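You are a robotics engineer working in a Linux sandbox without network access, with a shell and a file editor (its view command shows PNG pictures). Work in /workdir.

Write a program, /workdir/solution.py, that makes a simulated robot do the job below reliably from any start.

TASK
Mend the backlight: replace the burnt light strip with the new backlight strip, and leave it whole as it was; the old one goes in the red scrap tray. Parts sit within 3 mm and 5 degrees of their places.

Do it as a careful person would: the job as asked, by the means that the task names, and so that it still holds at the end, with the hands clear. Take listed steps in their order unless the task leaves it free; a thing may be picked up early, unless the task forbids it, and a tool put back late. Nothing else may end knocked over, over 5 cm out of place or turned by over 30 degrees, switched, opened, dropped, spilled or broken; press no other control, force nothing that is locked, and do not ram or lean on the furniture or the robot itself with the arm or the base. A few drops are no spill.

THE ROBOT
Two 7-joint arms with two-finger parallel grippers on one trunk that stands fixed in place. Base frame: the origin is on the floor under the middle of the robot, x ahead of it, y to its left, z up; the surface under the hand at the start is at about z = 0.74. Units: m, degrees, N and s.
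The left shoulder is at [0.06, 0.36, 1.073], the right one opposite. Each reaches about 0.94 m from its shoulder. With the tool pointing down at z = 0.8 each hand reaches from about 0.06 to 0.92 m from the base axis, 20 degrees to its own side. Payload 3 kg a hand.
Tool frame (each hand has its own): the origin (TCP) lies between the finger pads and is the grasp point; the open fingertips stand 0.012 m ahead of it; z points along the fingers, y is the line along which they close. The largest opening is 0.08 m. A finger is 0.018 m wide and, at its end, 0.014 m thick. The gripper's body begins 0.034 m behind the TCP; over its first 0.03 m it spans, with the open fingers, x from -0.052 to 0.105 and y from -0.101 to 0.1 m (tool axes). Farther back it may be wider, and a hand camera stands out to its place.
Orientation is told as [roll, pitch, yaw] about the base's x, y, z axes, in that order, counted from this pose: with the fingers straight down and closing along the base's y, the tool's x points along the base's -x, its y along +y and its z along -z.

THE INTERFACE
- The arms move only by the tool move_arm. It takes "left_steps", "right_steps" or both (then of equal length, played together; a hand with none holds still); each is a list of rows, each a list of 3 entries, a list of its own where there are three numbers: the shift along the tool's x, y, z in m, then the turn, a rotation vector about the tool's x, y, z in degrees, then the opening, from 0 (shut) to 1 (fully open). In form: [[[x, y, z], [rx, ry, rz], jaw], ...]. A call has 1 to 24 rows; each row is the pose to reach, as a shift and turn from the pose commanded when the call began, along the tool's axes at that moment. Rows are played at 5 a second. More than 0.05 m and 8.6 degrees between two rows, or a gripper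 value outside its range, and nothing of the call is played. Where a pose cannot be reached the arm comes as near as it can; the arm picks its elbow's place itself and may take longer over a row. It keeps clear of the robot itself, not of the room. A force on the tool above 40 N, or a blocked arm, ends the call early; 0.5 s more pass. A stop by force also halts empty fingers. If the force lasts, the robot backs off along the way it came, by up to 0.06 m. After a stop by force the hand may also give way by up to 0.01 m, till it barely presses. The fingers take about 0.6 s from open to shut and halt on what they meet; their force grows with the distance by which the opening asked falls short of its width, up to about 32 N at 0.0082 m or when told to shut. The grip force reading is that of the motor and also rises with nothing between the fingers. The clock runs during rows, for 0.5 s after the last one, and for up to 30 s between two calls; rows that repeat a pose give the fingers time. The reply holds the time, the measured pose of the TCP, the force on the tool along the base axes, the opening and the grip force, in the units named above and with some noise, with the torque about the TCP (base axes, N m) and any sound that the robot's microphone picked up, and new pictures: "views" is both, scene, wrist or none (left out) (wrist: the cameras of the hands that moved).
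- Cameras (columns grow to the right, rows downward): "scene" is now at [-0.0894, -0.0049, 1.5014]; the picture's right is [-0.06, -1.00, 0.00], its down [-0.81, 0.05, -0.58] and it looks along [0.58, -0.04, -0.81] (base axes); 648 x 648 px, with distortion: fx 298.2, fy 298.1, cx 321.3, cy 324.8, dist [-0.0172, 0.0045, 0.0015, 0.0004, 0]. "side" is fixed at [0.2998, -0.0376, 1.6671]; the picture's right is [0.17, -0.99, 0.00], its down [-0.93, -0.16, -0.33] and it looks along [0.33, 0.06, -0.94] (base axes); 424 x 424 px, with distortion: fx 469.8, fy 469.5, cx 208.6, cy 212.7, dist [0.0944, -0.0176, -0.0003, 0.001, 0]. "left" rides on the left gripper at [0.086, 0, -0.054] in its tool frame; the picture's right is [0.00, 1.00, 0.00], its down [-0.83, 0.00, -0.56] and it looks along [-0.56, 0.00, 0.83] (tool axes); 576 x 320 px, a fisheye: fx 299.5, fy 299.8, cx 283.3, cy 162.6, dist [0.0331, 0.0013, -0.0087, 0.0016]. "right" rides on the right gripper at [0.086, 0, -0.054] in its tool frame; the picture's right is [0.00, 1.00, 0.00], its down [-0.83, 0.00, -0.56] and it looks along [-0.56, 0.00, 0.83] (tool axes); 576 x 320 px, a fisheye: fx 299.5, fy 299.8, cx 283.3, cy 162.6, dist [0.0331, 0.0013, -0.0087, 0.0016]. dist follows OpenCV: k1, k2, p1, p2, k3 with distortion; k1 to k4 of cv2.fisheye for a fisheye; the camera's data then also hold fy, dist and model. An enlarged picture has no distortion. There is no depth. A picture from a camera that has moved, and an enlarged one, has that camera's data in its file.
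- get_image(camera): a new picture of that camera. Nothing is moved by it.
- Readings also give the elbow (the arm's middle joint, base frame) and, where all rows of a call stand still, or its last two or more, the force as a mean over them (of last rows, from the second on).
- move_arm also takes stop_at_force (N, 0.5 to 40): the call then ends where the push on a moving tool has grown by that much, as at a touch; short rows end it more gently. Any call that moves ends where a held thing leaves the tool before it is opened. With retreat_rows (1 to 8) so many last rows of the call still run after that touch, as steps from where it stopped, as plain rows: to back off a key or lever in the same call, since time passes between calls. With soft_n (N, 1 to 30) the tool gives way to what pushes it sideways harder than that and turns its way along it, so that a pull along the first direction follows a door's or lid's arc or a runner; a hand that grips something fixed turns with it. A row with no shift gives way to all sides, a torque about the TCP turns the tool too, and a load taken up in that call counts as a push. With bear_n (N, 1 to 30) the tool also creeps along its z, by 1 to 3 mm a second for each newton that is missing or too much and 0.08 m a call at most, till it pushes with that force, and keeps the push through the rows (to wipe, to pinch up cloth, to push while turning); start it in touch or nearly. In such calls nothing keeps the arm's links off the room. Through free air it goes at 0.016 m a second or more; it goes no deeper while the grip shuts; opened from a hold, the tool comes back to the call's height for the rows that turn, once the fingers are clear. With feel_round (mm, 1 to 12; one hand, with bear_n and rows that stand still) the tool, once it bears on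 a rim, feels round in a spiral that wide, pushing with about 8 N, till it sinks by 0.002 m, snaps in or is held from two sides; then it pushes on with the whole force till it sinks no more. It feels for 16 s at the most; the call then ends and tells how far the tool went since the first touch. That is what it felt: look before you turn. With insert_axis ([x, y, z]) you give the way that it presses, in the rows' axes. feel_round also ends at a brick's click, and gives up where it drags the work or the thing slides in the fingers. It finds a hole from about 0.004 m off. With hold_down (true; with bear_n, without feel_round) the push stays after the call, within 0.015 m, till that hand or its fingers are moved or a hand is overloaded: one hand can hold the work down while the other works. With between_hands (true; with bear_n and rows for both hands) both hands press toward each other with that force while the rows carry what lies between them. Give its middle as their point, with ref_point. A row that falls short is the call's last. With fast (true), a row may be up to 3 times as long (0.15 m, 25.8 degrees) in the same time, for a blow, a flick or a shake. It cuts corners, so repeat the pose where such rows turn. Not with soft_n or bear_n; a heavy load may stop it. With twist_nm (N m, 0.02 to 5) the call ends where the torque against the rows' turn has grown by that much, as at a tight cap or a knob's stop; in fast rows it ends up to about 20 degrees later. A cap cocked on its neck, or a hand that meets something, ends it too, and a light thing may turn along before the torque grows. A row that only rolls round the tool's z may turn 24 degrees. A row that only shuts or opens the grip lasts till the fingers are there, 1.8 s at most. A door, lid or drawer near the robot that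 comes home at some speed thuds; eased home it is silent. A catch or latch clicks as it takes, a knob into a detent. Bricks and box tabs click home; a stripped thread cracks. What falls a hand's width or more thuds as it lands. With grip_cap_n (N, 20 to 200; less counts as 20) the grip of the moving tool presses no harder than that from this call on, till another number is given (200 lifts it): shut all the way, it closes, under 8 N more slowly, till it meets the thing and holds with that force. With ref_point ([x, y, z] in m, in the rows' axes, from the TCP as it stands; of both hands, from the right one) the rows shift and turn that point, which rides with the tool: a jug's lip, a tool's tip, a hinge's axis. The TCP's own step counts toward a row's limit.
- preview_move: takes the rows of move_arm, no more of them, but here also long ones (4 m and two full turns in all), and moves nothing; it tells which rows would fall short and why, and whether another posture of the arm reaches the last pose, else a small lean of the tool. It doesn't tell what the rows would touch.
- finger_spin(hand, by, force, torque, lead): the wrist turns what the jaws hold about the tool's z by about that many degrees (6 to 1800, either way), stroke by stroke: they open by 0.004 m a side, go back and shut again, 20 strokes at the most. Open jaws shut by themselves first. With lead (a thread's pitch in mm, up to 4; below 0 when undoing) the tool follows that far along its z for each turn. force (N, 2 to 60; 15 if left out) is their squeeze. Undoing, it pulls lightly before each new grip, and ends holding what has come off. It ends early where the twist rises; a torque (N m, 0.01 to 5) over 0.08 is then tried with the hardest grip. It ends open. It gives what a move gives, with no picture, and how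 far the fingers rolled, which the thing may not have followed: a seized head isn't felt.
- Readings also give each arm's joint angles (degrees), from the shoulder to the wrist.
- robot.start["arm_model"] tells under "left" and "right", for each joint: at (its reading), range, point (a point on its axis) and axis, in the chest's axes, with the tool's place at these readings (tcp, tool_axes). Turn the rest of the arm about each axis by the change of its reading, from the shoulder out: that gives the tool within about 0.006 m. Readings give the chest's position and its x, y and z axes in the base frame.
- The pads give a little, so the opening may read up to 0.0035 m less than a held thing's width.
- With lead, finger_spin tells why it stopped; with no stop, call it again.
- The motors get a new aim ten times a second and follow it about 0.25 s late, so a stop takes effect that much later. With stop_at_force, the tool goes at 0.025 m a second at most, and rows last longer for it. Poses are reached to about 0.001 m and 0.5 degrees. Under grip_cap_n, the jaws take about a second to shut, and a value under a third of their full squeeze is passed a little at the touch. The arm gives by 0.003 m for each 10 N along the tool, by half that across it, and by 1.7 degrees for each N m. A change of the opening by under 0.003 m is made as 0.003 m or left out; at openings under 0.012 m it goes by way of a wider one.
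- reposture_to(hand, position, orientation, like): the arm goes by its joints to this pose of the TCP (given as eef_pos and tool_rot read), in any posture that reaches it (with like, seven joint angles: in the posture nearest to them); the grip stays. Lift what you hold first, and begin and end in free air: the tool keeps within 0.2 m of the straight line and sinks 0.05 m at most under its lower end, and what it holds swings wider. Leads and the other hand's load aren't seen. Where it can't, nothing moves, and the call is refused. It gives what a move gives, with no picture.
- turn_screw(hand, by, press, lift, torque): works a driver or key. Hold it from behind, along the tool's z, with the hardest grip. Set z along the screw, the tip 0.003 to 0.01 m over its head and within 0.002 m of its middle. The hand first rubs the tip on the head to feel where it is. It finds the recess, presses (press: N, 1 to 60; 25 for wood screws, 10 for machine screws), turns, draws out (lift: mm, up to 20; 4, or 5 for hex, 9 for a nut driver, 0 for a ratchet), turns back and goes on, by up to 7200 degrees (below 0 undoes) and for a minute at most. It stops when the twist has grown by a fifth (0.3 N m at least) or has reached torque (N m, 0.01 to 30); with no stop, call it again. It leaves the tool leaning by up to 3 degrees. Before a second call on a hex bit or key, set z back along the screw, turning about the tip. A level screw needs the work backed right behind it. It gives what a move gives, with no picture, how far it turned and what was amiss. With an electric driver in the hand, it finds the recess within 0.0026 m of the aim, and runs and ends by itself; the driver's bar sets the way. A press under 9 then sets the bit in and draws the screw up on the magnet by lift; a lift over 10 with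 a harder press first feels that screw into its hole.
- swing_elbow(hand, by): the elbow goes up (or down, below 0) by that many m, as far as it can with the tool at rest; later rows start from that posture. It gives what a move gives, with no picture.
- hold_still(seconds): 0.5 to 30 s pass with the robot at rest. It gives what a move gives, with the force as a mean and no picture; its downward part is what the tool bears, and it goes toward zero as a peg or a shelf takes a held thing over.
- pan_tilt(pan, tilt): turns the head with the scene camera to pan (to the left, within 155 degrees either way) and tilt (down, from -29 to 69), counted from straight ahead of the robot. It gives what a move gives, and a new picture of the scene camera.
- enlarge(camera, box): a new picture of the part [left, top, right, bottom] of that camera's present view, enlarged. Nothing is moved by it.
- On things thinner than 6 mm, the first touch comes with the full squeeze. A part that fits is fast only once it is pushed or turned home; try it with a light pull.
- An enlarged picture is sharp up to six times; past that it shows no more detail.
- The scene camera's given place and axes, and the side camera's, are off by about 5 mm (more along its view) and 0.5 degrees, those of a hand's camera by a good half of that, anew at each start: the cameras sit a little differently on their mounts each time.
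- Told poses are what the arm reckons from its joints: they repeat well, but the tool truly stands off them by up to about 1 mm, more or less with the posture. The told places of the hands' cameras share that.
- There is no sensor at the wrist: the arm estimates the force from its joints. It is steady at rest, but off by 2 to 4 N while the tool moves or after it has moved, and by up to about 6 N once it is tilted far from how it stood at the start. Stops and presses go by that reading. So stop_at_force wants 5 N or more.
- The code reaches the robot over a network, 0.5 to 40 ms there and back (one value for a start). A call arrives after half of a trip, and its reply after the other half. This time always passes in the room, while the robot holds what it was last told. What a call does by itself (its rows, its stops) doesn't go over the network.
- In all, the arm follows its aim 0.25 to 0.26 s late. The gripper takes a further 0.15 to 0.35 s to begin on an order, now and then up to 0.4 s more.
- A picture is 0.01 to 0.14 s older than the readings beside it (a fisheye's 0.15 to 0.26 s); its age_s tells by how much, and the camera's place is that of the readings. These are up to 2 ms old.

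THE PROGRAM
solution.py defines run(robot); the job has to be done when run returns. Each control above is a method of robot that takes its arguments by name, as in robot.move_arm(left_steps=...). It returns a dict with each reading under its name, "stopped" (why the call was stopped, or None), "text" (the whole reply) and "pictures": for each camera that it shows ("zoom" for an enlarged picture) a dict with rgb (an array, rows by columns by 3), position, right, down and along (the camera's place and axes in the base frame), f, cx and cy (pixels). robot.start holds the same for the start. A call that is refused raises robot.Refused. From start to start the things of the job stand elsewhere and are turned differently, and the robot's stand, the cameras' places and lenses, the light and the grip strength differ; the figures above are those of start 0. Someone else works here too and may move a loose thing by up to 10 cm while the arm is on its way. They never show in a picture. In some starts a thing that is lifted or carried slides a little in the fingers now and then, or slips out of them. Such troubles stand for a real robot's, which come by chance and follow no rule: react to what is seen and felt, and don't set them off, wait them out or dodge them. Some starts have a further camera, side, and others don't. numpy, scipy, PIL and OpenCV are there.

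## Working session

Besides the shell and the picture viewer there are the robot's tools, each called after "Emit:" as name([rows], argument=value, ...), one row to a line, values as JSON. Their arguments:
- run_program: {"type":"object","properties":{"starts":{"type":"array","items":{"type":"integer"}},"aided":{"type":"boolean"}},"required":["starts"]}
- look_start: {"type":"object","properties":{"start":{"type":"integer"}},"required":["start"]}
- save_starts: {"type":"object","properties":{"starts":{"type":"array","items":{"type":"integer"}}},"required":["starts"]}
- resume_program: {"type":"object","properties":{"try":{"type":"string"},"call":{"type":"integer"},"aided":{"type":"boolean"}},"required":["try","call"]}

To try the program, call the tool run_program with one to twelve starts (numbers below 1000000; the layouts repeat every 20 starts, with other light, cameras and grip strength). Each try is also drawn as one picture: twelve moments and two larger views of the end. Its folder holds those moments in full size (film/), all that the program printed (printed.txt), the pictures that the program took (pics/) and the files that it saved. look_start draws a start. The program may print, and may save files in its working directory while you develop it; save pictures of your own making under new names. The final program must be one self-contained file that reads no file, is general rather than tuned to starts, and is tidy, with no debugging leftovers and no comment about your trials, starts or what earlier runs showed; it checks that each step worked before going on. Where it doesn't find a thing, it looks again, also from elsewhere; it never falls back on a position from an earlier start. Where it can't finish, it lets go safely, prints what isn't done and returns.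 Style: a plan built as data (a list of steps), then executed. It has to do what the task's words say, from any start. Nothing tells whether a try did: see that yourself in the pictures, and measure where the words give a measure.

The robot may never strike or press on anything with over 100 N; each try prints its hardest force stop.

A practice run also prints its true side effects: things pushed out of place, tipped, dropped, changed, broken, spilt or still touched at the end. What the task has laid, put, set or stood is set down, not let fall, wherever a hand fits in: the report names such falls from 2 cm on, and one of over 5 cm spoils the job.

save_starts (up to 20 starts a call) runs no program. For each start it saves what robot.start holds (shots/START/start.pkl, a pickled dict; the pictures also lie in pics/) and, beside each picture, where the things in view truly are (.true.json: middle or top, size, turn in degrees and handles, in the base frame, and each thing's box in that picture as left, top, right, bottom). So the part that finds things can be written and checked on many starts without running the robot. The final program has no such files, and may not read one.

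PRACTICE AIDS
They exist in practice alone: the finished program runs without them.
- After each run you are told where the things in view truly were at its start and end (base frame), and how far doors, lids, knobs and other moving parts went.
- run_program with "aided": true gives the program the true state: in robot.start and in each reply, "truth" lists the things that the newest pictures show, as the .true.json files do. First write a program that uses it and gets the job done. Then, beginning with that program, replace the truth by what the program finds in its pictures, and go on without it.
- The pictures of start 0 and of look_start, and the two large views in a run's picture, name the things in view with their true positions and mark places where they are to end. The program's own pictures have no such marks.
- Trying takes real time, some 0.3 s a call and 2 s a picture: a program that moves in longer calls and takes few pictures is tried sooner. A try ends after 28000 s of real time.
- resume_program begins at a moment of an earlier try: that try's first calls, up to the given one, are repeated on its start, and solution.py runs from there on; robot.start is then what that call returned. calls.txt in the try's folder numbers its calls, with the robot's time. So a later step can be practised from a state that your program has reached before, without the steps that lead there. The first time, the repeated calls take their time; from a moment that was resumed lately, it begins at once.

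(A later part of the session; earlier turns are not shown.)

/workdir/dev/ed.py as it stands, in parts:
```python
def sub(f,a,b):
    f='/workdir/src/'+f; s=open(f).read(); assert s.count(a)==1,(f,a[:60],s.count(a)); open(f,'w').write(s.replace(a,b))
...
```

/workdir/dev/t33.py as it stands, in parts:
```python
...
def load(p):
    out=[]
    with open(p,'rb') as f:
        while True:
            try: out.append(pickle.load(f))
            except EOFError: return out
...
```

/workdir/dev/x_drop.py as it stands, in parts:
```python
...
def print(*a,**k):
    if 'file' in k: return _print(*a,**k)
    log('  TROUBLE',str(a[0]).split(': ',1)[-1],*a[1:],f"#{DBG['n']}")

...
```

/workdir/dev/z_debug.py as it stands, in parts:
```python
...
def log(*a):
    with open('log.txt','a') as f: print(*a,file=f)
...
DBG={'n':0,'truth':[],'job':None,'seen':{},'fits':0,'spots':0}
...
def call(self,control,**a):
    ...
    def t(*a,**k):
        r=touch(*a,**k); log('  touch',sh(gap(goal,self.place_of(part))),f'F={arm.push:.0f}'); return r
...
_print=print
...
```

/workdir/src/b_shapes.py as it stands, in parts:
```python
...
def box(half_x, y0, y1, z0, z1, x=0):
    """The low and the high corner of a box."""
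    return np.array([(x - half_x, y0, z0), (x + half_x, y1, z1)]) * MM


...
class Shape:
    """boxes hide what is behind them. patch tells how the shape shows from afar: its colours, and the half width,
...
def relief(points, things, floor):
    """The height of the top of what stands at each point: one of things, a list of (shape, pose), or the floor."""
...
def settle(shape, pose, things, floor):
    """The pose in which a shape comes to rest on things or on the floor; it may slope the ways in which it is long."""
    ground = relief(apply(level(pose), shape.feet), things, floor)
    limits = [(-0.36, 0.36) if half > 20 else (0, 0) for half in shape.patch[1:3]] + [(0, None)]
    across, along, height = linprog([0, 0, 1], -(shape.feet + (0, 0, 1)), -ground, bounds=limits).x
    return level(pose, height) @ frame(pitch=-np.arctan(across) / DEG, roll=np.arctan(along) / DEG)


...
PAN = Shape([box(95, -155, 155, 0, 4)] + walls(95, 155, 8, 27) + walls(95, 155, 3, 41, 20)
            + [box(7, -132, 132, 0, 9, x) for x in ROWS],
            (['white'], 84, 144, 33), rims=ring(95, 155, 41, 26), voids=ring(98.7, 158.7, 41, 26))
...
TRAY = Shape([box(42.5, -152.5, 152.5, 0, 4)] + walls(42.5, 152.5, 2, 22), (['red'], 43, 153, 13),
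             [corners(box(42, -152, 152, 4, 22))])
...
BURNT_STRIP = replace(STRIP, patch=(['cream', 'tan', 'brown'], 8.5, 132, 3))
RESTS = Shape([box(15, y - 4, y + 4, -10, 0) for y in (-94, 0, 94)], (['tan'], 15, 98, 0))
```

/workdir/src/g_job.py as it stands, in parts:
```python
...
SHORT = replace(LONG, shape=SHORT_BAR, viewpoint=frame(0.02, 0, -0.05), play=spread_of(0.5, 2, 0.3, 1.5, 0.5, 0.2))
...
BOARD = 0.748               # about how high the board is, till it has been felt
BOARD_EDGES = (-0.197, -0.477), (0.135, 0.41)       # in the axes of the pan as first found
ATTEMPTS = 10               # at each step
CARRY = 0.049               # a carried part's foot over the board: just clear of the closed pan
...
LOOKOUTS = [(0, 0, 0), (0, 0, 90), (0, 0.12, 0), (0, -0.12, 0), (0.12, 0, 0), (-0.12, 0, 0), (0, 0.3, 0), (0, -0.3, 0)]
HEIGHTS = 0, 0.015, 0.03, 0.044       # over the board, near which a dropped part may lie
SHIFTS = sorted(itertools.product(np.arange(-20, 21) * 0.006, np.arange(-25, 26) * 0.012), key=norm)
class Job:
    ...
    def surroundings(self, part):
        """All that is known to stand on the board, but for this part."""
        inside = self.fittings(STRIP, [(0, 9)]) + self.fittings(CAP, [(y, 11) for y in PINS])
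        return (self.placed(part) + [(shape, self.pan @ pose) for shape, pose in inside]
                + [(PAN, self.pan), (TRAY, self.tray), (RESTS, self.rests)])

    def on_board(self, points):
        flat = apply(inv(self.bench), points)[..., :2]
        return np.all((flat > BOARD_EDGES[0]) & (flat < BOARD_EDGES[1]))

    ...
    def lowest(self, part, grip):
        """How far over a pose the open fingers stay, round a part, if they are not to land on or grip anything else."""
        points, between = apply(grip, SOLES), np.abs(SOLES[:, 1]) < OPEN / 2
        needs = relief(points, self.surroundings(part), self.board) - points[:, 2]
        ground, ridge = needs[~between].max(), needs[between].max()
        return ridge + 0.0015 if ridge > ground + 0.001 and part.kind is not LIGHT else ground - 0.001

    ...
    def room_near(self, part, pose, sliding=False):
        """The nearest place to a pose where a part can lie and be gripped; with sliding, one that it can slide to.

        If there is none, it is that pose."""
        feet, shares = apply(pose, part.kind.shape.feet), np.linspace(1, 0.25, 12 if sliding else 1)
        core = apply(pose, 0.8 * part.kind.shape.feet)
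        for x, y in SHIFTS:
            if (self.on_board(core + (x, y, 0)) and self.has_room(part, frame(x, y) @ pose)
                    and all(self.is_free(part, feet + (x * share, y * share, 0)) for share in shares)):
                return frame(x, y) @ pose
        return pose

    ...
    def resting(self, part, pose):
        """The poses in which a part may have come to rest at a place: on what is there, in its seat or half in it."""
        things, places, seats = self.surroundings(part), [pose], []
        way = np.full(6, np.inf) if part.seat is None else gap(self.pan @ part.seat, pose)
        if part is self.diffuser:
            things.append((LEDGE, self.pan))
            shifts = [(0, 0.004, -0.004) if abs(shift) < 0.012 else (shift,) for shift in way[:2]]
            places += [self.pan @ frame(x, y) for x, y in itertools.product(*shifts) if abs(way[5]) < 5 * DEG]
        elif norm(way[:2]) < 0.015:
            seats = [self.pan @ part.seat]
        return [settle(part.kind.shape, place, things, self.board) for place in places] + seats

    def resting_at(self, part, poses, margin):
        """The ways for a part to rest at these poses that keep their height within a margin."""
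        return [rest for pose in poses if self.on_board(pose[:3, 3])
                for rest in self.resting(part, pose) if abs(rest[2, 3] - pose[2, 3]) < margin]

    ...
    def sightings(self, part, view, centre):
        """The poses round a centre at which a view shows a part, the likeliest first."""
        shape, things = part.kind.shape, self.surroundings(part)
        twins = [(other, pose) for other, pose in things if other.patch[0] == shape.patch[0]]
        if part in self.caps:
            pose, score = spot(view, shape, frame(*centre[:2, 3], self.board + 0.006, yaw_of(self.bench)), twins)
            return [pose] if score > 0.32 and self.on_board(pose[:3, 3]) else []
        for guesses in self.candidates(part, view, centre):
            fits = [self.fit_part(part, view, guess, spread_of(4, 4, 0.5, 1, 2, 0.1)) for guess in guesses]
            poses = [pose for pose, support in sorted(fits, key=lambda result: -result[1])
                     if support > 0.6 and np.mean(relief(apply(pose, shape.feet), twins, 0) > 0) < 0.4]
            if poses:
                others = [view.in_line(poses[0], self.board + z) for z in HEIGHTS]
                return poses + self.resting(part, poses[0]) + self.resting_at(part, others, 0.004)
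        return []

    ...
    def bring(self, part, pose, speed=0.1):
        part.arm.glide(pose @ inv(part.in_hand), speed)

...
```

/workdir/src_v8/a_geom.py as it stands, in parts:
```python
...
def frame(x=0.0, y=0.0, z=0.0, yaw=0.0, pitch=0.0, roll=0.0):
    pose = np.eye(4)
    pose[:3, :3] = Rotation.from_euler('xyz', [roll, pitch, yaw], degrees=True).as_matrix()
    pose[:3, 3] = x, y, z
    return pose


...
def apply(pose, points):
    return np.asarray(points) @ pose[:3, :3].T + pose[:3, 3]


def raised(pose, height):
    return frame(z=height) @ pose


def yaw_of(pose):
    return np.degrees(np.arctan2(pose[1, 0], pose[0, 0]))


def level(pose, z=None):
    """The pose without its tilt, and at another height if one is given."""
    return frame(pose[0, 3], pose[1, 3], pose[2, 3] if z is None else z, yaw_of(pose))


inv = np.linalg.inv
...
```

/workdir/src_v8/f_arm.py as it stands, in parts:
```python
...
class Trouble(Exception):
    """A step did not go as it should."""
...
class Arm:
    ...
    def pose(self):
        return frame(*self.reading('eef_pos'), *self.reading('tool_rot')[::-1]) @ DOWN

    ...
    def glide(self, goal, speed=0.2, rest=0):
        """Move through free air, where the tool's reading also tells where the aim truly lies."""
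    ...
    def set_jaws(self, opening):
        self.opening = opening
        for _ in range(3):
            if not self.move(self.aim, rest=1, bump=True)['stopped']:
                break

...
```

```bash
cd /workdir && python lg.py 040 49 | cut -c1-2300; cat dev/z_debug.py
```

```text
##### runs/040_start49
 | surve  | calib r | calib l | find_  | -rrb | -lrb | -nrb | -frb <#213 left the tool> <row 14 (right hand): held thing left tool; commanded pose i #213> <TRUE [-215,-29,-8] h 12 -91.0 tilt 0 > <is not to be seen. #247 > <TRUE [-215,-29,-8] h 12 -91.0 tilt 0 > <is not to be seen. #279 > <STOCK>  <G [([-144,-141,0],0)> <TRUE [-144,-141,0] h 12 -90.0 tilt 0 > <TRUE [-215,-29,-8] h 12 -91.0 tilt 0 > <is not to be seen. #324 > <G [([-152,-29,12],0)> <TRUE [-215,-29,-8] h 12 -91.0 tilt 0 > <GR 0.0 0.00 low 0.9 > <is not between fingers. #345 > <TRUE [-215,-29,-8] h 12 -91.0 tilt 0 > <is not to be seen. #377 > <G [([-152,-30,12],0)> <TRUE [-215,-29,-8] h 12 -91.0 tilt 0 > <is not where it was. #403 > <STOCK>  <G [([-156,-25,28],4)> <TRUE [-215,-29,-8] h 12 -91.0 tilt 0 > <is not where it was. #454 > <G [([-155,-28,28],4)> <TRUE [-215,-29,-8] h 12 -91.0 tilt 0 > <is not where it was. #464 > <G [([-157,-29,27],5)> <TRUE [-215,-29,-8] h 12 -91.0 tilt 0 > <is not where it was. #480 > | give_  <Not done: take off ; take off diffuser; find ; take off ; take off ; s #486> END 1030.7


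# ======================= practice instrumentation (not part of the final program) =======================
import pickle, re, traceback, functools
def log(*a):
    with open('log.txt','a') as f: print(*a,file=f)
def sh(g): return '['+' '.join(f'{v:.1f}' for v in g[:3]*1e3)+' | '+' '.join(f'{v:.2f}' for v in g[3:]/DEG)+']'
DBG={'n':0,'truth':[],'job':None,'seen':{},'fits':0,'spots':0}
TN={'right rim bar':'short','left rim bar':'short','near rim bar':'long','far rim bar':'long','diffuser':'diffuser','left support pin':'pin','right support pin':'pin','burnt strip':'burnt','new strip':'new back','pan':'backlight pan','tray':'red scrap'}
def true_of(name,pose):
    ts=[t for t in DBG['truth'] if TN.get(name,name) in t['name']]
    if not ts: return None
    return min(ts,key=lambda t:0 if pose is None else norm(np.array(t['centre'][:2])-pose[:2,3]))
def tr(name,pose):
    t=true_of(name,pose)
    if not t or t.get('old'): return ''
    return f"T({(t['centre'][0]-pose[0,3])*1e3:.0f},{(t['centre'][1]-pose[1,3])*1e3:.0f},{(t['foot_top_z'][0]-pose[2,3])*1e3:.0f} yaw {(t['yaw']-yaw_of(pose)+45)%90-45:.0f} tilt {t['tilt']})"
_call=Link.call
def call(self,control,**a):
    DBG['n']+=1
    try: r=_call(self,control,**a)
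    except self.robot.Refused as e: log('  REFUSED',control,a.get('hand'),a.get('position'),e); raise
    if r.get('truth'):
        names={t['name'] for t in r['truth']}
        DBG['truth']=r['truth']+[dict(t,old=True) for t in (DBG['truth'] or self.robot.start.get('truth') or []) if t['name'] not in names]
        for t in r['truth']:
            if any(k in t['name'] for k in ('pan','red scrap','leaflet','cloth')):
                v=np.array(t['centre']); o=DBG['seen'].get(t['name'])
                if o is not None and norm(v-o)>0.0065: log('  ## MOVED',t['name'],np.round((v-o)*1e3),t.get('yaw'))
                DBG['seen'][t['name']]=v
    ex=[l for l in r['text'].split('\n') if not l.startswith(('left_','right_','clock','chest','head ')) and 'joints allow' not in l and 'stops so far' not in l and 'picture' not in l]
    ex=' | '.join(ex)
    if ex and control in('move_arm','reposture_to','hold_still','swing_elbow') and ('heard' in ex or control!='hold_still' and 'as much as was asked' not in ex): log(f"  #{DBG['n']} t={r['clock']}",ex[:260])
    with open('trace.txt','a') as f:
        g=self.readings; print(DBG['n'],g['clock'],control,*[(s[0],g[s+'_eef_pos'],g[s+'_tool_rot'],g[s+'_wrist_force'],g[s+'_gripper_width']) for s in ('left','right')],ex[:400],g['left_elbow'],g['right_elbow'],file=f)
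    return r
Link.call=call
def vdump(view):
    if not hasattr(view,'png'): view.png=cv2.imencode('.png',view.rgb.astype(np.uint8))[1]
    return dict(n=DBG['n'],png=view.png,told=view.pose,pose=view.pose,focal=view.focal,centre=view.centre,model=view.model,dist=view.dist,fingers=[(dict(boxes=s.boxes),p) for s,p in view.fingers],truth=DBG['truth'])
_fit=fit
def fit(view,group,guess,spread,blockers):
    pose,s=_fit(view,group,guess,spread,blockers); DBG['last']=(gap(guess,pose),s,len(Edges(view,group,pose,blockers).points),pose); DBG['fits']+=1
    with open('fits.pkl','ab') as f: pickle.dump(dict(vdump(view),group=[(dict(s.__dict__),p) for s,p in group],guess=guess,spread=spread,blockers=[(dict(boxes=s.boxes),p) for s,p in blockers],result=pose,support=s),f)
    if group[0][0] is TRAY: log('  tray',lastfit('tray'))
    return pose,s
_spot=spot
def spot(view,shape,near,blockers,reach=0.15):
    pose,s=_spot(view,shape,near,blockers,reach)
    name=[n for n,x in (('pan',PAN),('pan',OPEN_PAN),('tray',TRAY),('strip',STRIP),('burnt',BURNT_STRIP),('long',LONG_BAR),('short',SHORT_BAR),('pin',CAP),('diffuser',DIFFUSER)) if x is shape][0]
    with open('spots.pkl','ab') as f: pickle.dump(dict(vdump(view),shape=dict(shape.__dict__),near=near,reach=reach,blockers=[(dict(boxes=s.boxes,patch=s.patch),p) for s,p in blockers],result=pose,score=s),f)
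    log(f"  spot {name} #{DBG['n']} p{DBG['spots']} s={s:.2f} {sh(gap(near,pose))} {tr(name,pose)}"); DBG['spots']+=1
    return pose,s
def wrap(name,after=None,before=None):
    f=getattr(Job,name)
    @functools.wraps(f)
    def g(self,*a,**k):
        if before: before(self,*a)
        r=f(self,*a,**k)
        if after: after(self,r,*a)
        return r
    setattr(Job,name,g)
def lastfit(n): g,s,c,p=DBG['last']; return f"#{DBG['n']} f{DBG['fits']-1} {sh(g)} s={s:.2f}/{c} {tr(n,p)}"
wrap('fit_pan',lambda j,r,arm,*a:log('  pan',arm.side[0],lastfit('pan')))
wrap('fit_part',lambda j,r,p,*a:p.in_hand is None and log('  held' if p.in_hand is not None else '  part',lastfit(p.name),f'w={p.arm.width*1e3:.1f}'))
wrap('calibrate_camera',lambda j,r,arm:log('  fix',sh(gap(np.eye(4),arm.fix)),'pan',np.round(j.pan[:3,3],4)))
wrap('carry_out',before=lambda j,n,a,*s:log(f"== {a.__name__} {getattr(s[0],'name',getattr(s[0],'side','')) if s else ''} #{DBG['n']} t={j.link.readings['clock']}"))
wrap('let_go',before=lambda j,p,q:log(f"  let go z={(j.place_of(p)[2,3]-j.board)*1e3:.1f}"))
wrap('check_hold',lambda j,r,p:log('  hold',f"#{DBG['n']} f{DBG['fits']-2}",sh(gap(np.eye(4),p.grip@p.in_hand)),tr(p.name,j.place_of(p)),f'w={p.arm.width*1e3:.1f}','ASKEW'*bool(p.astray)))
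wrap('find_burnt_strip',lambda j,r:log('  ROW',j.row))
wrap('track_down',lambda j,r,p:log('  GUESSES',p.name,[(np.round((inv(j.bench)@g)[:3,3]*1e3).astype(int).tolist(),round(yaw_of(g))) for g in r]))
_yellow=yellowness
def yellowness(*a):
    y=_yellow(*a); log(f'    yellow {y:.2f}'); return y
_peck=Job.peck
def peck(self,part,goal):
    arm=part.arm; touch=arm.touch
    def t(*a,**k):
        r=touch(*a,**k); log('  touch',sh(gap(goal,self.place_of(part))),f'F={arm.push:.0f}'); return r
    arm.touch=t
    try: r=_peck(self,part,goal)
    finally: del arm.touch
    log('  home' if r else '  miss',sh(gap(goal,self.place_of(part))),f'F={arm.push:.0f}'); return r
Job.peck=peck
_swing=Arm.swing
def swing(self,goal):
    _swing(self,goal); DBG.setdefault('sw'+self.side,[]).append((self.pose-goal)[:3,3]*1e3)
Arm.swing=swing
_pull=Job.pull_off
def pull(self,part):
    arm=part.arm; h=self.other(arm); f0=arm.push; z0=arm.pose[2,3]; rec=[]; mv=arm.move
    def move(*a,**k):
        rec.append((round(f0-arm.push),round(h.push),round(float(arm.pose[2,3]-z0)*1e3,1))); return mv(*a,**k)
    arm.move=move
    try: _pull(self,part)
    finally: del arm.move; log('  PULL',part.name,'max',max([r[0] for r in rec]+[0]),'last',rec[-2:],'n',len(rec))
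Job.pull_off=pull
_print=print
def print(*a,**k):
    if 'file' not in k: log('  TROUBLE',str(a[0]).split(': ',1)[-1],*a[1:],f"#{DBG['n']}")
    _print(*a,**k)
_run=run
def run(robot):
    try: _run(robot); log('END',robot.hold_still(seconds=.5)['clock'],[(np.round(np.mean(DBG[k],0),2),np.round(np.std(DBG[k],0),2)) for k in ('swleft','swright') if k in DBG])
    except Exception: log('CRASH',traceback.format_exc()[-900:])
_td=Job.track_down
def track_down(self,part):
    try: return _td(self,part)
    finally:
        t=true_of(part.name,part.pose)
        if t: log('  TRUE',part.name,np.round(apply(inv(self.bench),[*t['centre'][:2],t['foot_top_z'][0]])*1e3).astype(int).tolist(),'h',round((t['foot_top_z'][1]-t['foot_top_z'][0])*1e3),'yaw',t['yaw'],'tilt',t['tilt'],'old'*bool(t.get('old')))
Job.track_down=track_down
wrap('drag',lambda j,r,p,*q:log(f"  DRAG F={p.arm.push:.0f} to",np.round((inv(j.bench)@p.pose)[:3,3]*1e3).astype(int).tolist()))

_ends=ends_show
def ends_show(*a):
    r=_ends(*a)
    if not r: log('  TROUBLE ends do not show')
    return r

_mv=Arm.move; _gl=Arm.glide
def ev(*a):
    with open('moves.pkl','ab') as f: pickle.dump(a,f)
def mv(self,goal,speed=0.2,rest=0,bump=False,**o):
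    a=self.aim
    try: r=_mv(self,goal,speed,rest,bump,**o)
    except Trouble: ev(self.side,'lost',DBG['n'],a,self.aim,self.pose,speed,goal); raise
    ev(self.side,'move' if not r['stopped'] else 'touch' if 'stop_at_force' in o and 'the force on the tool' in r['stopped'] else 'lost',DBG['n'],a,self.aim,self.pose,speed,goal); return r
def gl(self,*a,**k):
    _gl(self,*a,**k); ev(self.side,'glide',DBG['n'],None,self.aim,self.pose,0,None)
Arm.move=mv; Arm.glide=gl
_sw2=Arm.swing
def sw2(self,goal):
    _sw2(self,goal); ev(self.side,'swing',DBG['n'],None,self.aim,self.pose,0,goal)
Arm.swing=sw2
_la=Link.lose_aims
def la(self):
    _la(self)
    for a in self.arms: ev(a.side,'reset',DBG['n'],None,a.aim,a.pose,0,None)
Link.lose_aims=la
wrap('feel_diffuser',lambda j,r,*a:log(f'  felt {(r-j.board)*1e3:.1f}'))
_stance=stance
def stance(view,patch,near):
    r=_stance(view,patch,near); p=frame(r[0],r[1],near[2,3]); t=true_of('pin',p) or {}
    with open('caps.pkl','ab') as f: pickle.dump(dict(vdump(view),near=near,result=r),f)
    if DBG.get('stn')!=DBG['n']: log(f"  {'cap' if r[2] is None and t.get('tilt',0)<20 else 'STANCE'} #{DBG['n']} tip {r[2]} {sh(gap(near,p))[:-18]}]",tr('pin',p),t.get('yaw'))
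    DBG['stn']=DBG['n']; return r
wrap('best_grip',lambda j,r,p:log('  GRIP',sh(gap(p.pose@p.grip,r)),f'low {j.lowest(p,r)*1e3:.1f}'))
wrap('take_stock',before=lambda j:log('  STOCK'))
wrap('tip_over',before=lambda j,c:log('  TIP',c.kind.leans,f"#{DBG['n']}"))
wrap('stand_up',before=lambda j,c:log('  STAND UP',f"#{DBG['n']}"),after=lambda j,r,c:log('  STOOD'))
```

```bash
cd /workdir && cp -r src src_v9 && python - <<'E'
import json,glob
import numpy as np
for s in range(20):
    f=sorted(glob.glob(f'shots/{s}/pics/*scene*.true.json'))[0]
    T=json.load(open(f))['things']
    d={t['name']:t for t in T}
    p=d['backlight pan']; b=d['repair board']
    print(s,np.round(np.subtract(b['centre'],p['centre'])*1e3),b['size'],b['yaw'],p['yaw'],p['centre'][:2],[ (t['name'],np.round(np.subtract(t['centre'],p['centre'])[:2],2).tolist(),t.get('size'),t.get('foot_top_z')) for t in T if not any(k in t['name'] for k in ('strip','diffuser','bar','scrap','board','pan'))])
E
```

```text
0 [-30. -30. -19.] [0.9, 0.34, 0.018] -90.0 -90.0 [0.647, -0.14] [('yellow cloth', [0.17, 0.57], None, None)]
1 [-30. -30. -19.] [0.9, 0.34, 0.018] -90.0 -90.0 [0.597, -0.09] [('yellow cloth', [0.17, 0.57], None, None), ('leaflet', [0.3, 0.01], [0.42, 0.193, 0.265], [0.74, 1.005])]
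2 [-30. -30. -19.] [0.9, 0.34, 0.018] -90.0 -90.0 [0.497, -0.04] [('leaflet', [0.26, -0.09], [0.42, 0.193, 0.265], [0.74, 1.005]), ('yellow cloth', [0.17, 0.57], None, None)]
3 [-30. -30. -19.] [0.9, 0.34, 0.018] -90.0 -90.0 [0.647, -0.09] []
4 [-30. -30. -19.] [0.9, 0.34, 0.018] -90.0 -90.0 [0.547, -0.14] [('leaflet', [0.28, 0.05], [0.42, 0.193, 0.265], [0.74, 1.005]), ('yellow cloth', [0.17, 0.57], None, None)]
5 [-30. -30. -19.] [0.9, 0.34, 0.018] -90.0 -90.0 [0.547, -0.14] [('leaflet', [0.26, -0.02], [0.42, 0.193, 0.265], [0.74, 1.005])]
6 [-30. -30. -19.] [0.9, 0.34, 0.018] -90.0 -90.0 [0.497, -0.04] [('leaflet', [0.29, -0.04], [0.42, 0.193, 0.265], [0.74, 1.005]), ('yellow cloth', [0.17, 0.57], None, None)]
7 [-30. -30. -19.] [0.9, 0.34, 0.018] -90.0 -90.0 [0.547, -0.09] [('leaflet', [0.29, 0.06], [0.42, 0.193, 0.265], [0.74, 1.005]), ('yellow cloth', [0.17, 0.57], None, None)]
8 [-30. -30. -19.] [0.9, 0.34, 0.018] -90.0 -90.0 [0.547, -0.14] [('leaflet', [0.29, -0.03], [0.42, 0.193, 0.265], [0.74, 1.005]), ('yellow cloth', [0.17, 0.57], None, None)]
9 [-30. -30. -19.] [0.9, 0.34, 0.018] -90.0 -90.0 [0.547, -0.09] [('leaflet', [0.29, -0.03], [0.42, 0.193, 0.265], [0.74, 1.005]), ('yellow cloth', [0.17, 0.57], None, None)]
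10 [-30. -30. -19.] [0.9, 0.34, 0.018] -90.0 -90.0 [0.547, -0.09] [('yellow cloth', [0.17, 0.57], None, None), ('leaflet', [0.26, -0.08], [0.42, 0.193, 0.265], [0.74, 1.005])]
11 [-30. -30. -19.] [0.9, 0.34, 0.018] -90.0 -90.0 [0.647, -0.09] []
12 [-30. -30. -19.] [0.9, 0.34, 0.018] -90.0 -90.0 [0.547, -0.14] [('leaflet', [0.27, -0.11], [0.42, 0.193, 0.265], [0.74, 1.005]), ('white lead plug', [0.1, -0.55], [0.009, 0.027, 0.02], [0.748, 0.757])]
13 [-30. -30. -19.] [0.9, 0.34, 0.018] -90.0 -90.0 [0.547, -0.14] [('yellow cloth', [0.17, 0.57], None, None), ('leaflet', [0.28, 0.03], [0.42, 0.193, 0.265], [0.74, 1.005])]
14 [-30. -30. -19.] [0.9, 0.34, 0.018] -90.0 -90.0 [0.647, -0.19] [('yellow cloth', [0.17, 0.57], None, None)]
15 [-30. -30. -19.] [0.9, 0.34, 0.018] -90.0 -90.0 [0.497, -0.04] [('yellow cloth', [0.17, 0.57], None, None), ('leaflet', [0.28, -0.06], [0.42, 0.193, 0.265], [0.74, 1.005])]
16 [-30. -30. -19.] [0.9, 0.34, 0.018] -90.0 -90.0 [0.597, -0.14] [('leaflet', [0.26, -0.05], [0.42, 0.193, 0.265], [0.74, 1.005]), ('yellow cloth', [0.17, 0.57], None, None)]
17 [-30. -30. -19.] [0.9, 0.34, 0.018] -90.0 -90.0 [0.497, -0.04] [('leaflet', [0.28, -0.11], [0.42, 0.193, 0.265], [0.74, 1.005]), ('yellow cloth', [0.17, 0.57], None, None)]
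18 [-30. -30. -19.] [0.9, 0.34, 0.018] -90.0 -90.0 [0.547, -0.14] [('leaflet', [0.29, 0.03], [0.42, 0.193, 0.265], [0.74, 1.005]), ('white lead plug', [0.1, -0.55], [0.009, 0.027, 0.02], [0.748, 0.757]), ('yellow cloth', [0.17, 0.57], None, None)]
19 [-30. -30. -19.] [0.9, 0.34, 0.018] -90.0 -90.0 [0.547, -0.14] [('leaflet', [0.3, 0.04], [0.42, 0.193, 0.265], [0.74, 1.005]), ('yellow cloth', [0.17, 0.57], None, None)]
```

```bash
cd /workdir && cat dev/sv.py; grep -n "spot long" runs/040_start49/log.txt | head -12; grep -n "GUESS\|TRUE" runs/040_start49/log.txt | head
```

```text
"""sv.py run p1 p2 ... : logged spots with the found patch drawn"""
import sys; sys.path.insert(0,'/workdir/dev')
from fv import *
def spots(run):
    out=[]
    with open(rundir(run)+'/spots.pkl','rb') as f:
        while True:
            try: out.append(pickle.load(f))
            except EOFError: return out
def draw(v,shape,pose,im,scale,col=(255,0,255)):
    _,hx,hy,h=shape.patch
    pts=np.concatenate([np.linspace(a,b,12) for a,b in zip([(hx,hy,h),(-hx,hy,h),(-hx,-hy,h),(hx,-hy,h)],[(-hx,hy,h),(-hx,-hy,h),(hx,-hy,h),(hx,hy,h)])])*MM
    cv2.polylines(im,[((v.project(apply(pose,pts))+.5)*scale*16-8).astype(np.int32)],True,col,1,cv2.LINE_AA,4)
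if __name__=='__main__':
    S=spots(sys.argv[1]); ims=[]; scale=1.2; cols=2
    for a in sys.argv[2:]:
        if '=' in a: exec(a); continue
        d=S[int(a)]; v=view_of(d); im=cv2.resize(v.rgb.astype(np.uint8),None,fx=scale,fy=scale,interpolation=cv2.INTER_CUBIC)
        draw(v,Shape(**d['shape']),d['result'],im,scale); cv2.putText(im,f"{a} {d['score']:.2f}",(5,18),0,.6,(255,255,0),1); ims.append(im)
    sheet(ims,cols)
47:  spot long #222 p6 s=0.50 [-28.0 50.0 0.0 | 0.00 0.00 -0.00] T(-5,-49,-8 yaw -1 tilt 0)
48:  spot long #222 p7 s=0.55 [-36.0 40.0 0.0 | 0.00 0.00 -1.50] T(3,-39,-23 yaw 1 tilt 0)
49:  spot long #222 p8 s=0.59 [-40.0 32.0 0.0 | 0.00 0.00 -1.50] T(7,-31,-38 yaw 1 tilt 0)
50:  spot long #222 p9 s=0.64 [-46.0 24.0 0.0 | 0.00 0.00 -1.50] T(13,-23,-52 yaw 1 tilt 0)
56:  spot long #225 p10 s=0.53 [-24.0 30.0 0.0 | 0.00 0.00 -0.00] T(-9,-29,-8 yaw -1 tilt 0)
57:  spot long #225 p11 s=0.53 [-24.0 28.0 0.0 | 0.00 0.00 -0.00] T(-9,-27,-23 yaw -1 tilt 0)
58:  spot long #225 p12 s=0.51 [-22.0 14.0 0.0 | 0.00 0.00 -0.00] T(-11,-13,-38 yaw -1 tilt 0)
59:  spot long #225 p13 s=0.50 [-22.0 -0.0 0.0 | 0.00 0.00 -0.00] T(-11,1,-52 yaw -1 tilt 0)
65:  spot long #228 p14 s=0.50 [-28.0 -64.0 0.0 | 0.00 0.00 -0.00] T(-5,-55,-8 yaw -1 tilt 0)
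66:  spot long #228 p15 s=0.54 [-36.0 -68.0 0.0 | 0.00 0.00 -1.50] T(3,-51,-23 yaw 1 tilt 0)
67:  spot long #228 p16 s=0.57 [-40.0 -70.0 0.0 | 0.00 0.00 -1.50] T(7,-49,-38 yaw 1 tilt 0)
68:  spot long #228 p17 s=0.63 [-46.0 -76.0 0.0 | 0.00 0.00 -1.50] T(13,-43,-52 yaw 1 tilt 0)
119:  TRUE far rim bar [-215, -29, -8] h 12 yaw -91.0 tilt 0 
193:  TRUE far rim bar [-215, -29, -8] h 12 yaw -91.0 tilt 0 
201:  GUESSES right rim bar [([-105, -390, 0], 0), ([-105, -390, 0], 0), ([-105, -390, 0], 0)]
202:  TRUE right rim bar [-105, -391, 0] h 12 yaw 0.0 tilt 0 
208:  GUESSES left rim bar [([-145, 89, 0], -1), ([-145, 89, 0], -1), ([-145, 89, 0], -1)]
209:  TRUE left rim bar [-145, 89, 0] h 12 yaw 180.0 tilt 0 
215:  GUESSES near rim bar [([-144, -141, 0], 0), ([-144, -141, 0], 0), ([-144, -141, 0], 0)]
216:  TRUE near rim bar [-144, -141, 0] h 12 yaw -90.0 tilt 0 
289:  TRUE far rim bar [-215, -29, -8] h 12 yaw -91.0 tilt 0 
318:  GUESSES far rim bar [([-152, -29, 12], 0), ([-152, -29, 12], 0), ([-153, -28, 12], 0)]
```

```bash
cd /workdir && python dev/sv.py 40:49 6 10 14 18 22 26
```

```text
(no output)
```

View /workdir/v/a.png

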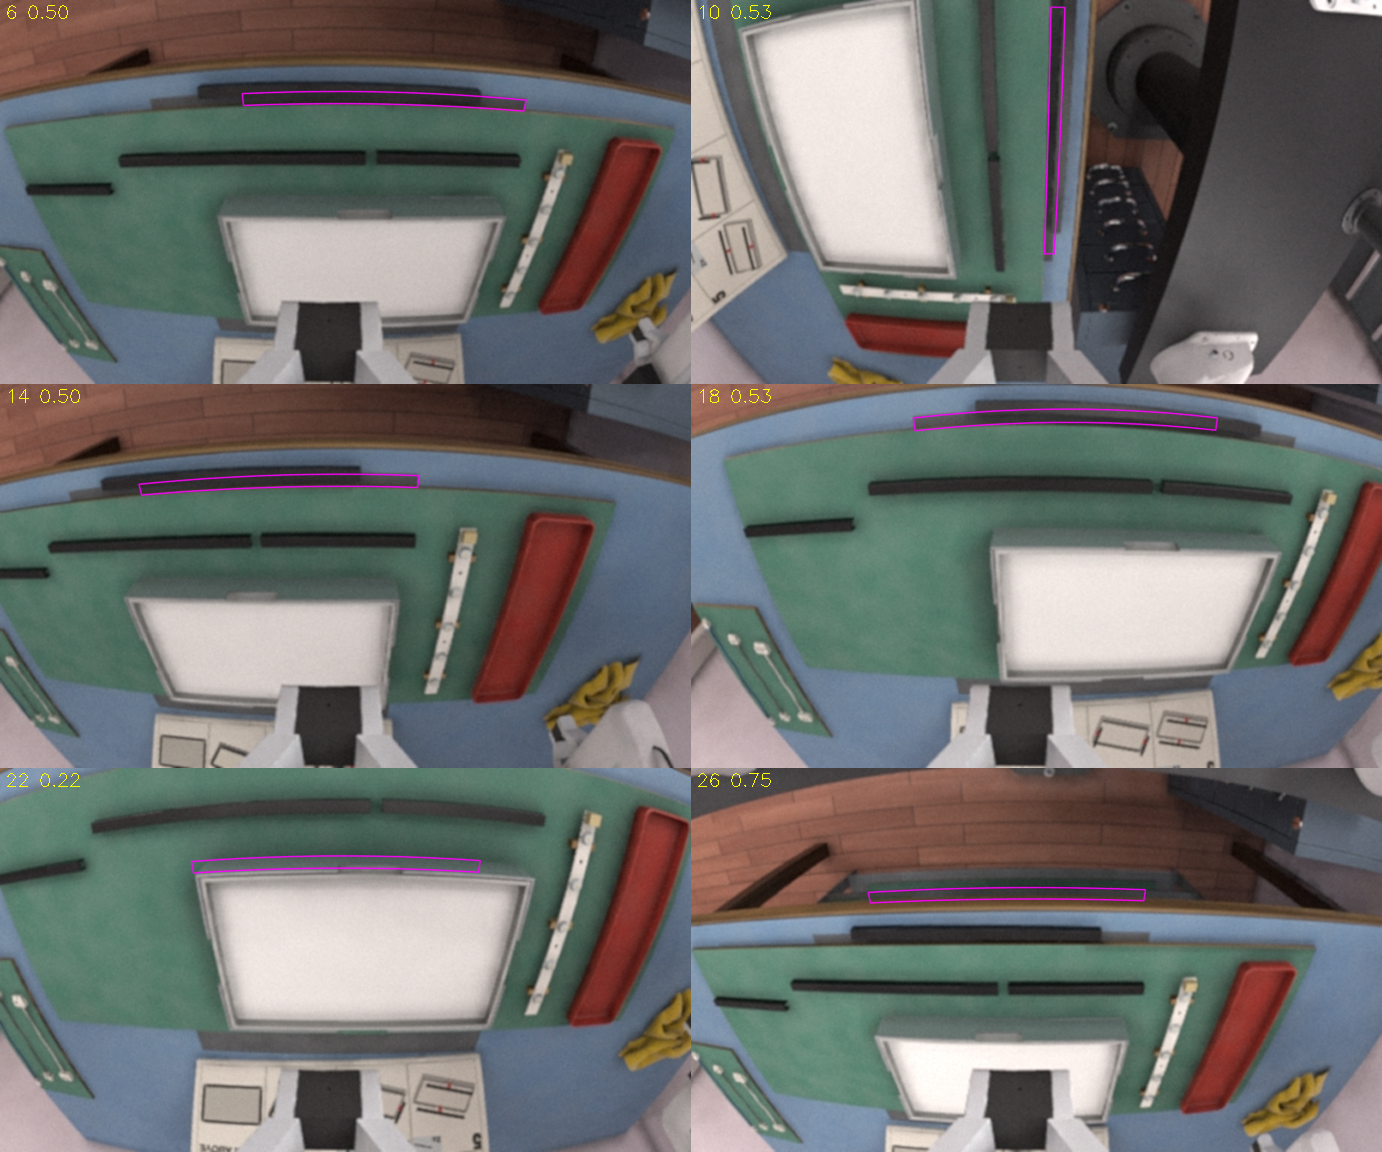

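```bash
cd /workdir/dev && cat > e97.py <<'E'
from ed import *
G='/workdir/src/g_job.py'; B='/workdir/src/b_shapes.py'
sub(B,"""RESTS = Shape(""","""WORKTOP = Shape([box(170, -480, 420, -8, 0, -30)], (['board'], 170, 450, 0))      # the board, under the pan's origin
RESTS = Shape(""")
sub(G,"""BOARD_EDGES = (-0.197, -0.477), (0.135, 0.41)       # in the axes of the pan as first found
""","""STEP = 0.008                # from the table up to the board
ON_BOARD = (-0.197, -0.477), (0.135, 0.41)          # from corner to corner, in the axes of the pan as first found
ON_TABLE = (-0.245, -0.477), (0.135, 0.41)          # the same with the strip of table in front of it
""")
sub(G,"HEIGHTS = 0, 0.015, 0.03, 0.044       #","HEIGHTS = 0, -STEP, 0.015, 0.03, 0.044              #")
sub(G,"""        \"\"\"All that is known to stand on the board, but for this part.\"\"\"""","""        \"\"\"All that is known to stand on the table, but for this part.\"\"\"""")
sub(G,"""                + [(PAN, self.pan), (TRAY, self.tray), (RESTS, self.rests)])""","""                + [(WORKTOP, self.bench), (PAN, self.pan), (TRAY, self.tray), (RESTS, self.rests)])""")
sub(G,"""    def on_board(self, points):
        flat = apply(inv(self.bench), points)[..., :2]
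        return np.all((flat > BOARD_EDGES[0]) & (flat < BOARD_EDGES[1]))""","""    def all_lie(self, points, area):
        flat = apply(inv(self.bench), points)[..., :2]
        return np.all((flat > area[0]) & (flat < area[1]))""")
sub(G,"needs = relief(points, self.surroundings(part), self.board) - points[:, 2]","needs = relief(points, self.surroundings(part), self.board - STEP) - points[:, 2]")
sub(G,"if (self.on_board(core + (x, y, 0)) and","if (self.all_lie(core + (x, y, 0), ON_BOARD) and")
sub(G,"settle(part.kind.shape, place, things, self.board) for","settle(part.kind.shape, place, things, self.board - STEP) for")
sub(G,"if self.on_board(pose[:3, 3])\n","if self.all_lie(pose[:3, 3], ON_TABLE)\n")
sub(G,"score > 0.32 and self.on_board(pose[:3, 3]) else","score > 0.32 and self.all_lie(pose[:3, 3], ON_BOARD) else")
E
python e97.py && grep -n "on_board\|BOARD_EDGES" ../src/*.py z_debug.py
cat > x_edge.py <<'E'

# experiment: let each bar fall beyond the board's near edge once
_carry=Job.carry
def carry(self,part,goal):
    if 'rng' not in DBG: DBG['rng']=np.random.default_rng([3,int(abs(sum(self.link.robot.start['pictures']['scene']['position']))*1e6)])
    rng=DBG['rng']
    if part in self.bars[1:] and part.name not in DBG:
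        DBG[part.name]=1; arm=part.arm
        x=rng.uniform(-.224,-.2); y=part.park[1,3]*(1 if part.kind is SHORT else .3)
        g=self.bench@frame(x,y,0,rng.uniform(-4,4))
        _carry(self,part,g)
        self.bring(part,level(g,self.board+.012),.05)
        self.link.call('move_arm',**{arm.side+'_steps':[[[0,0,0],[0,0,0],.3]]*2})
        arm.opening=.024; arm.glide(raised(arm.aim,.04)); arm.set_jaws(0)
        log('  DROP',part.name,np.round((inv(self.bench)@g)[:3,3]*1e3).astype(int).tolist(),round(yaw_of(g)),f"#{DBG['n']}")
        arm.opening=0; arm.glide(frame(-.184-x,0,0)@arm.aim)
        raise Trouble('dropped')
    return _carry(self,part,goal)
Job.carry=carry
def print(*a,**k):
    if 'file' in k: return _print(*a,**k)
    log('  TROUBLE',str(a[0]).split(': ',1)[-1],*a[1:],f"#{DBG['n']}")
_plan=Job.plan
def plan(self):
    p=_plan(self); return p[:8]+p[-5:]
Job.plan=plan
E
cd .. && ./mkd.sh dev/x_edge.py
```

```text
Traceback (most recent call last):
  File "/workdir/dev/e97.py", line 3, in <module>
    sub(B,"""RESTS = Shape(""","""WORKTOP = Shape([box(170, -480, 420, -8, 0, -30)], (['board'], 170, 450, 0))      # the board, under the pan's origin
    ~~~^^^^^^^^^^^^^^^^^^^^^^^^^^^^^^^^^^^^^^^^^^^^^^^^^^^^^^^^^^^^^^^^^^^^^^^^^^^^^^^^^^^^^^^^^^^^^^^^^^^^^^^^^^^^^^^^^^^^^^^^^^^^^^^^^^^^^^^^^^^^^^^^
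  File "/workdir/dev/ed.py", line 2, in sub
    f='/workdir/src/'+f; s=open(f).read(); assert s.count(a)==1,(f,a[:60],s.count(a)); open(f,'w').write(s.replace(a,b))
                           ~~~~^^^
FileNotFoundError: [Errno 2] No such file or directory: '/workdir/src//workdir/src/b_shapes.py'
```

```bash
cd /workdir/dev && sed -i "s#^G=.*#G='g_job.py'; B='b_shapes.py'#" e97.py && python e97.py && grep -n "on_board\|BOARD_EDGES" ../src/*.py z_debug.py; sed -i "s/arm.glide(frame(-.184-x,0,0)@arm.aim)/arm.glide(frame(-.14-x,0,0)@arm.aim); arm.glide(frame(-.044)@arm.aim)/" x_edge.py; cd .. && ./mkd.sh dev/x_edge.py
```

```text
(no output)
```

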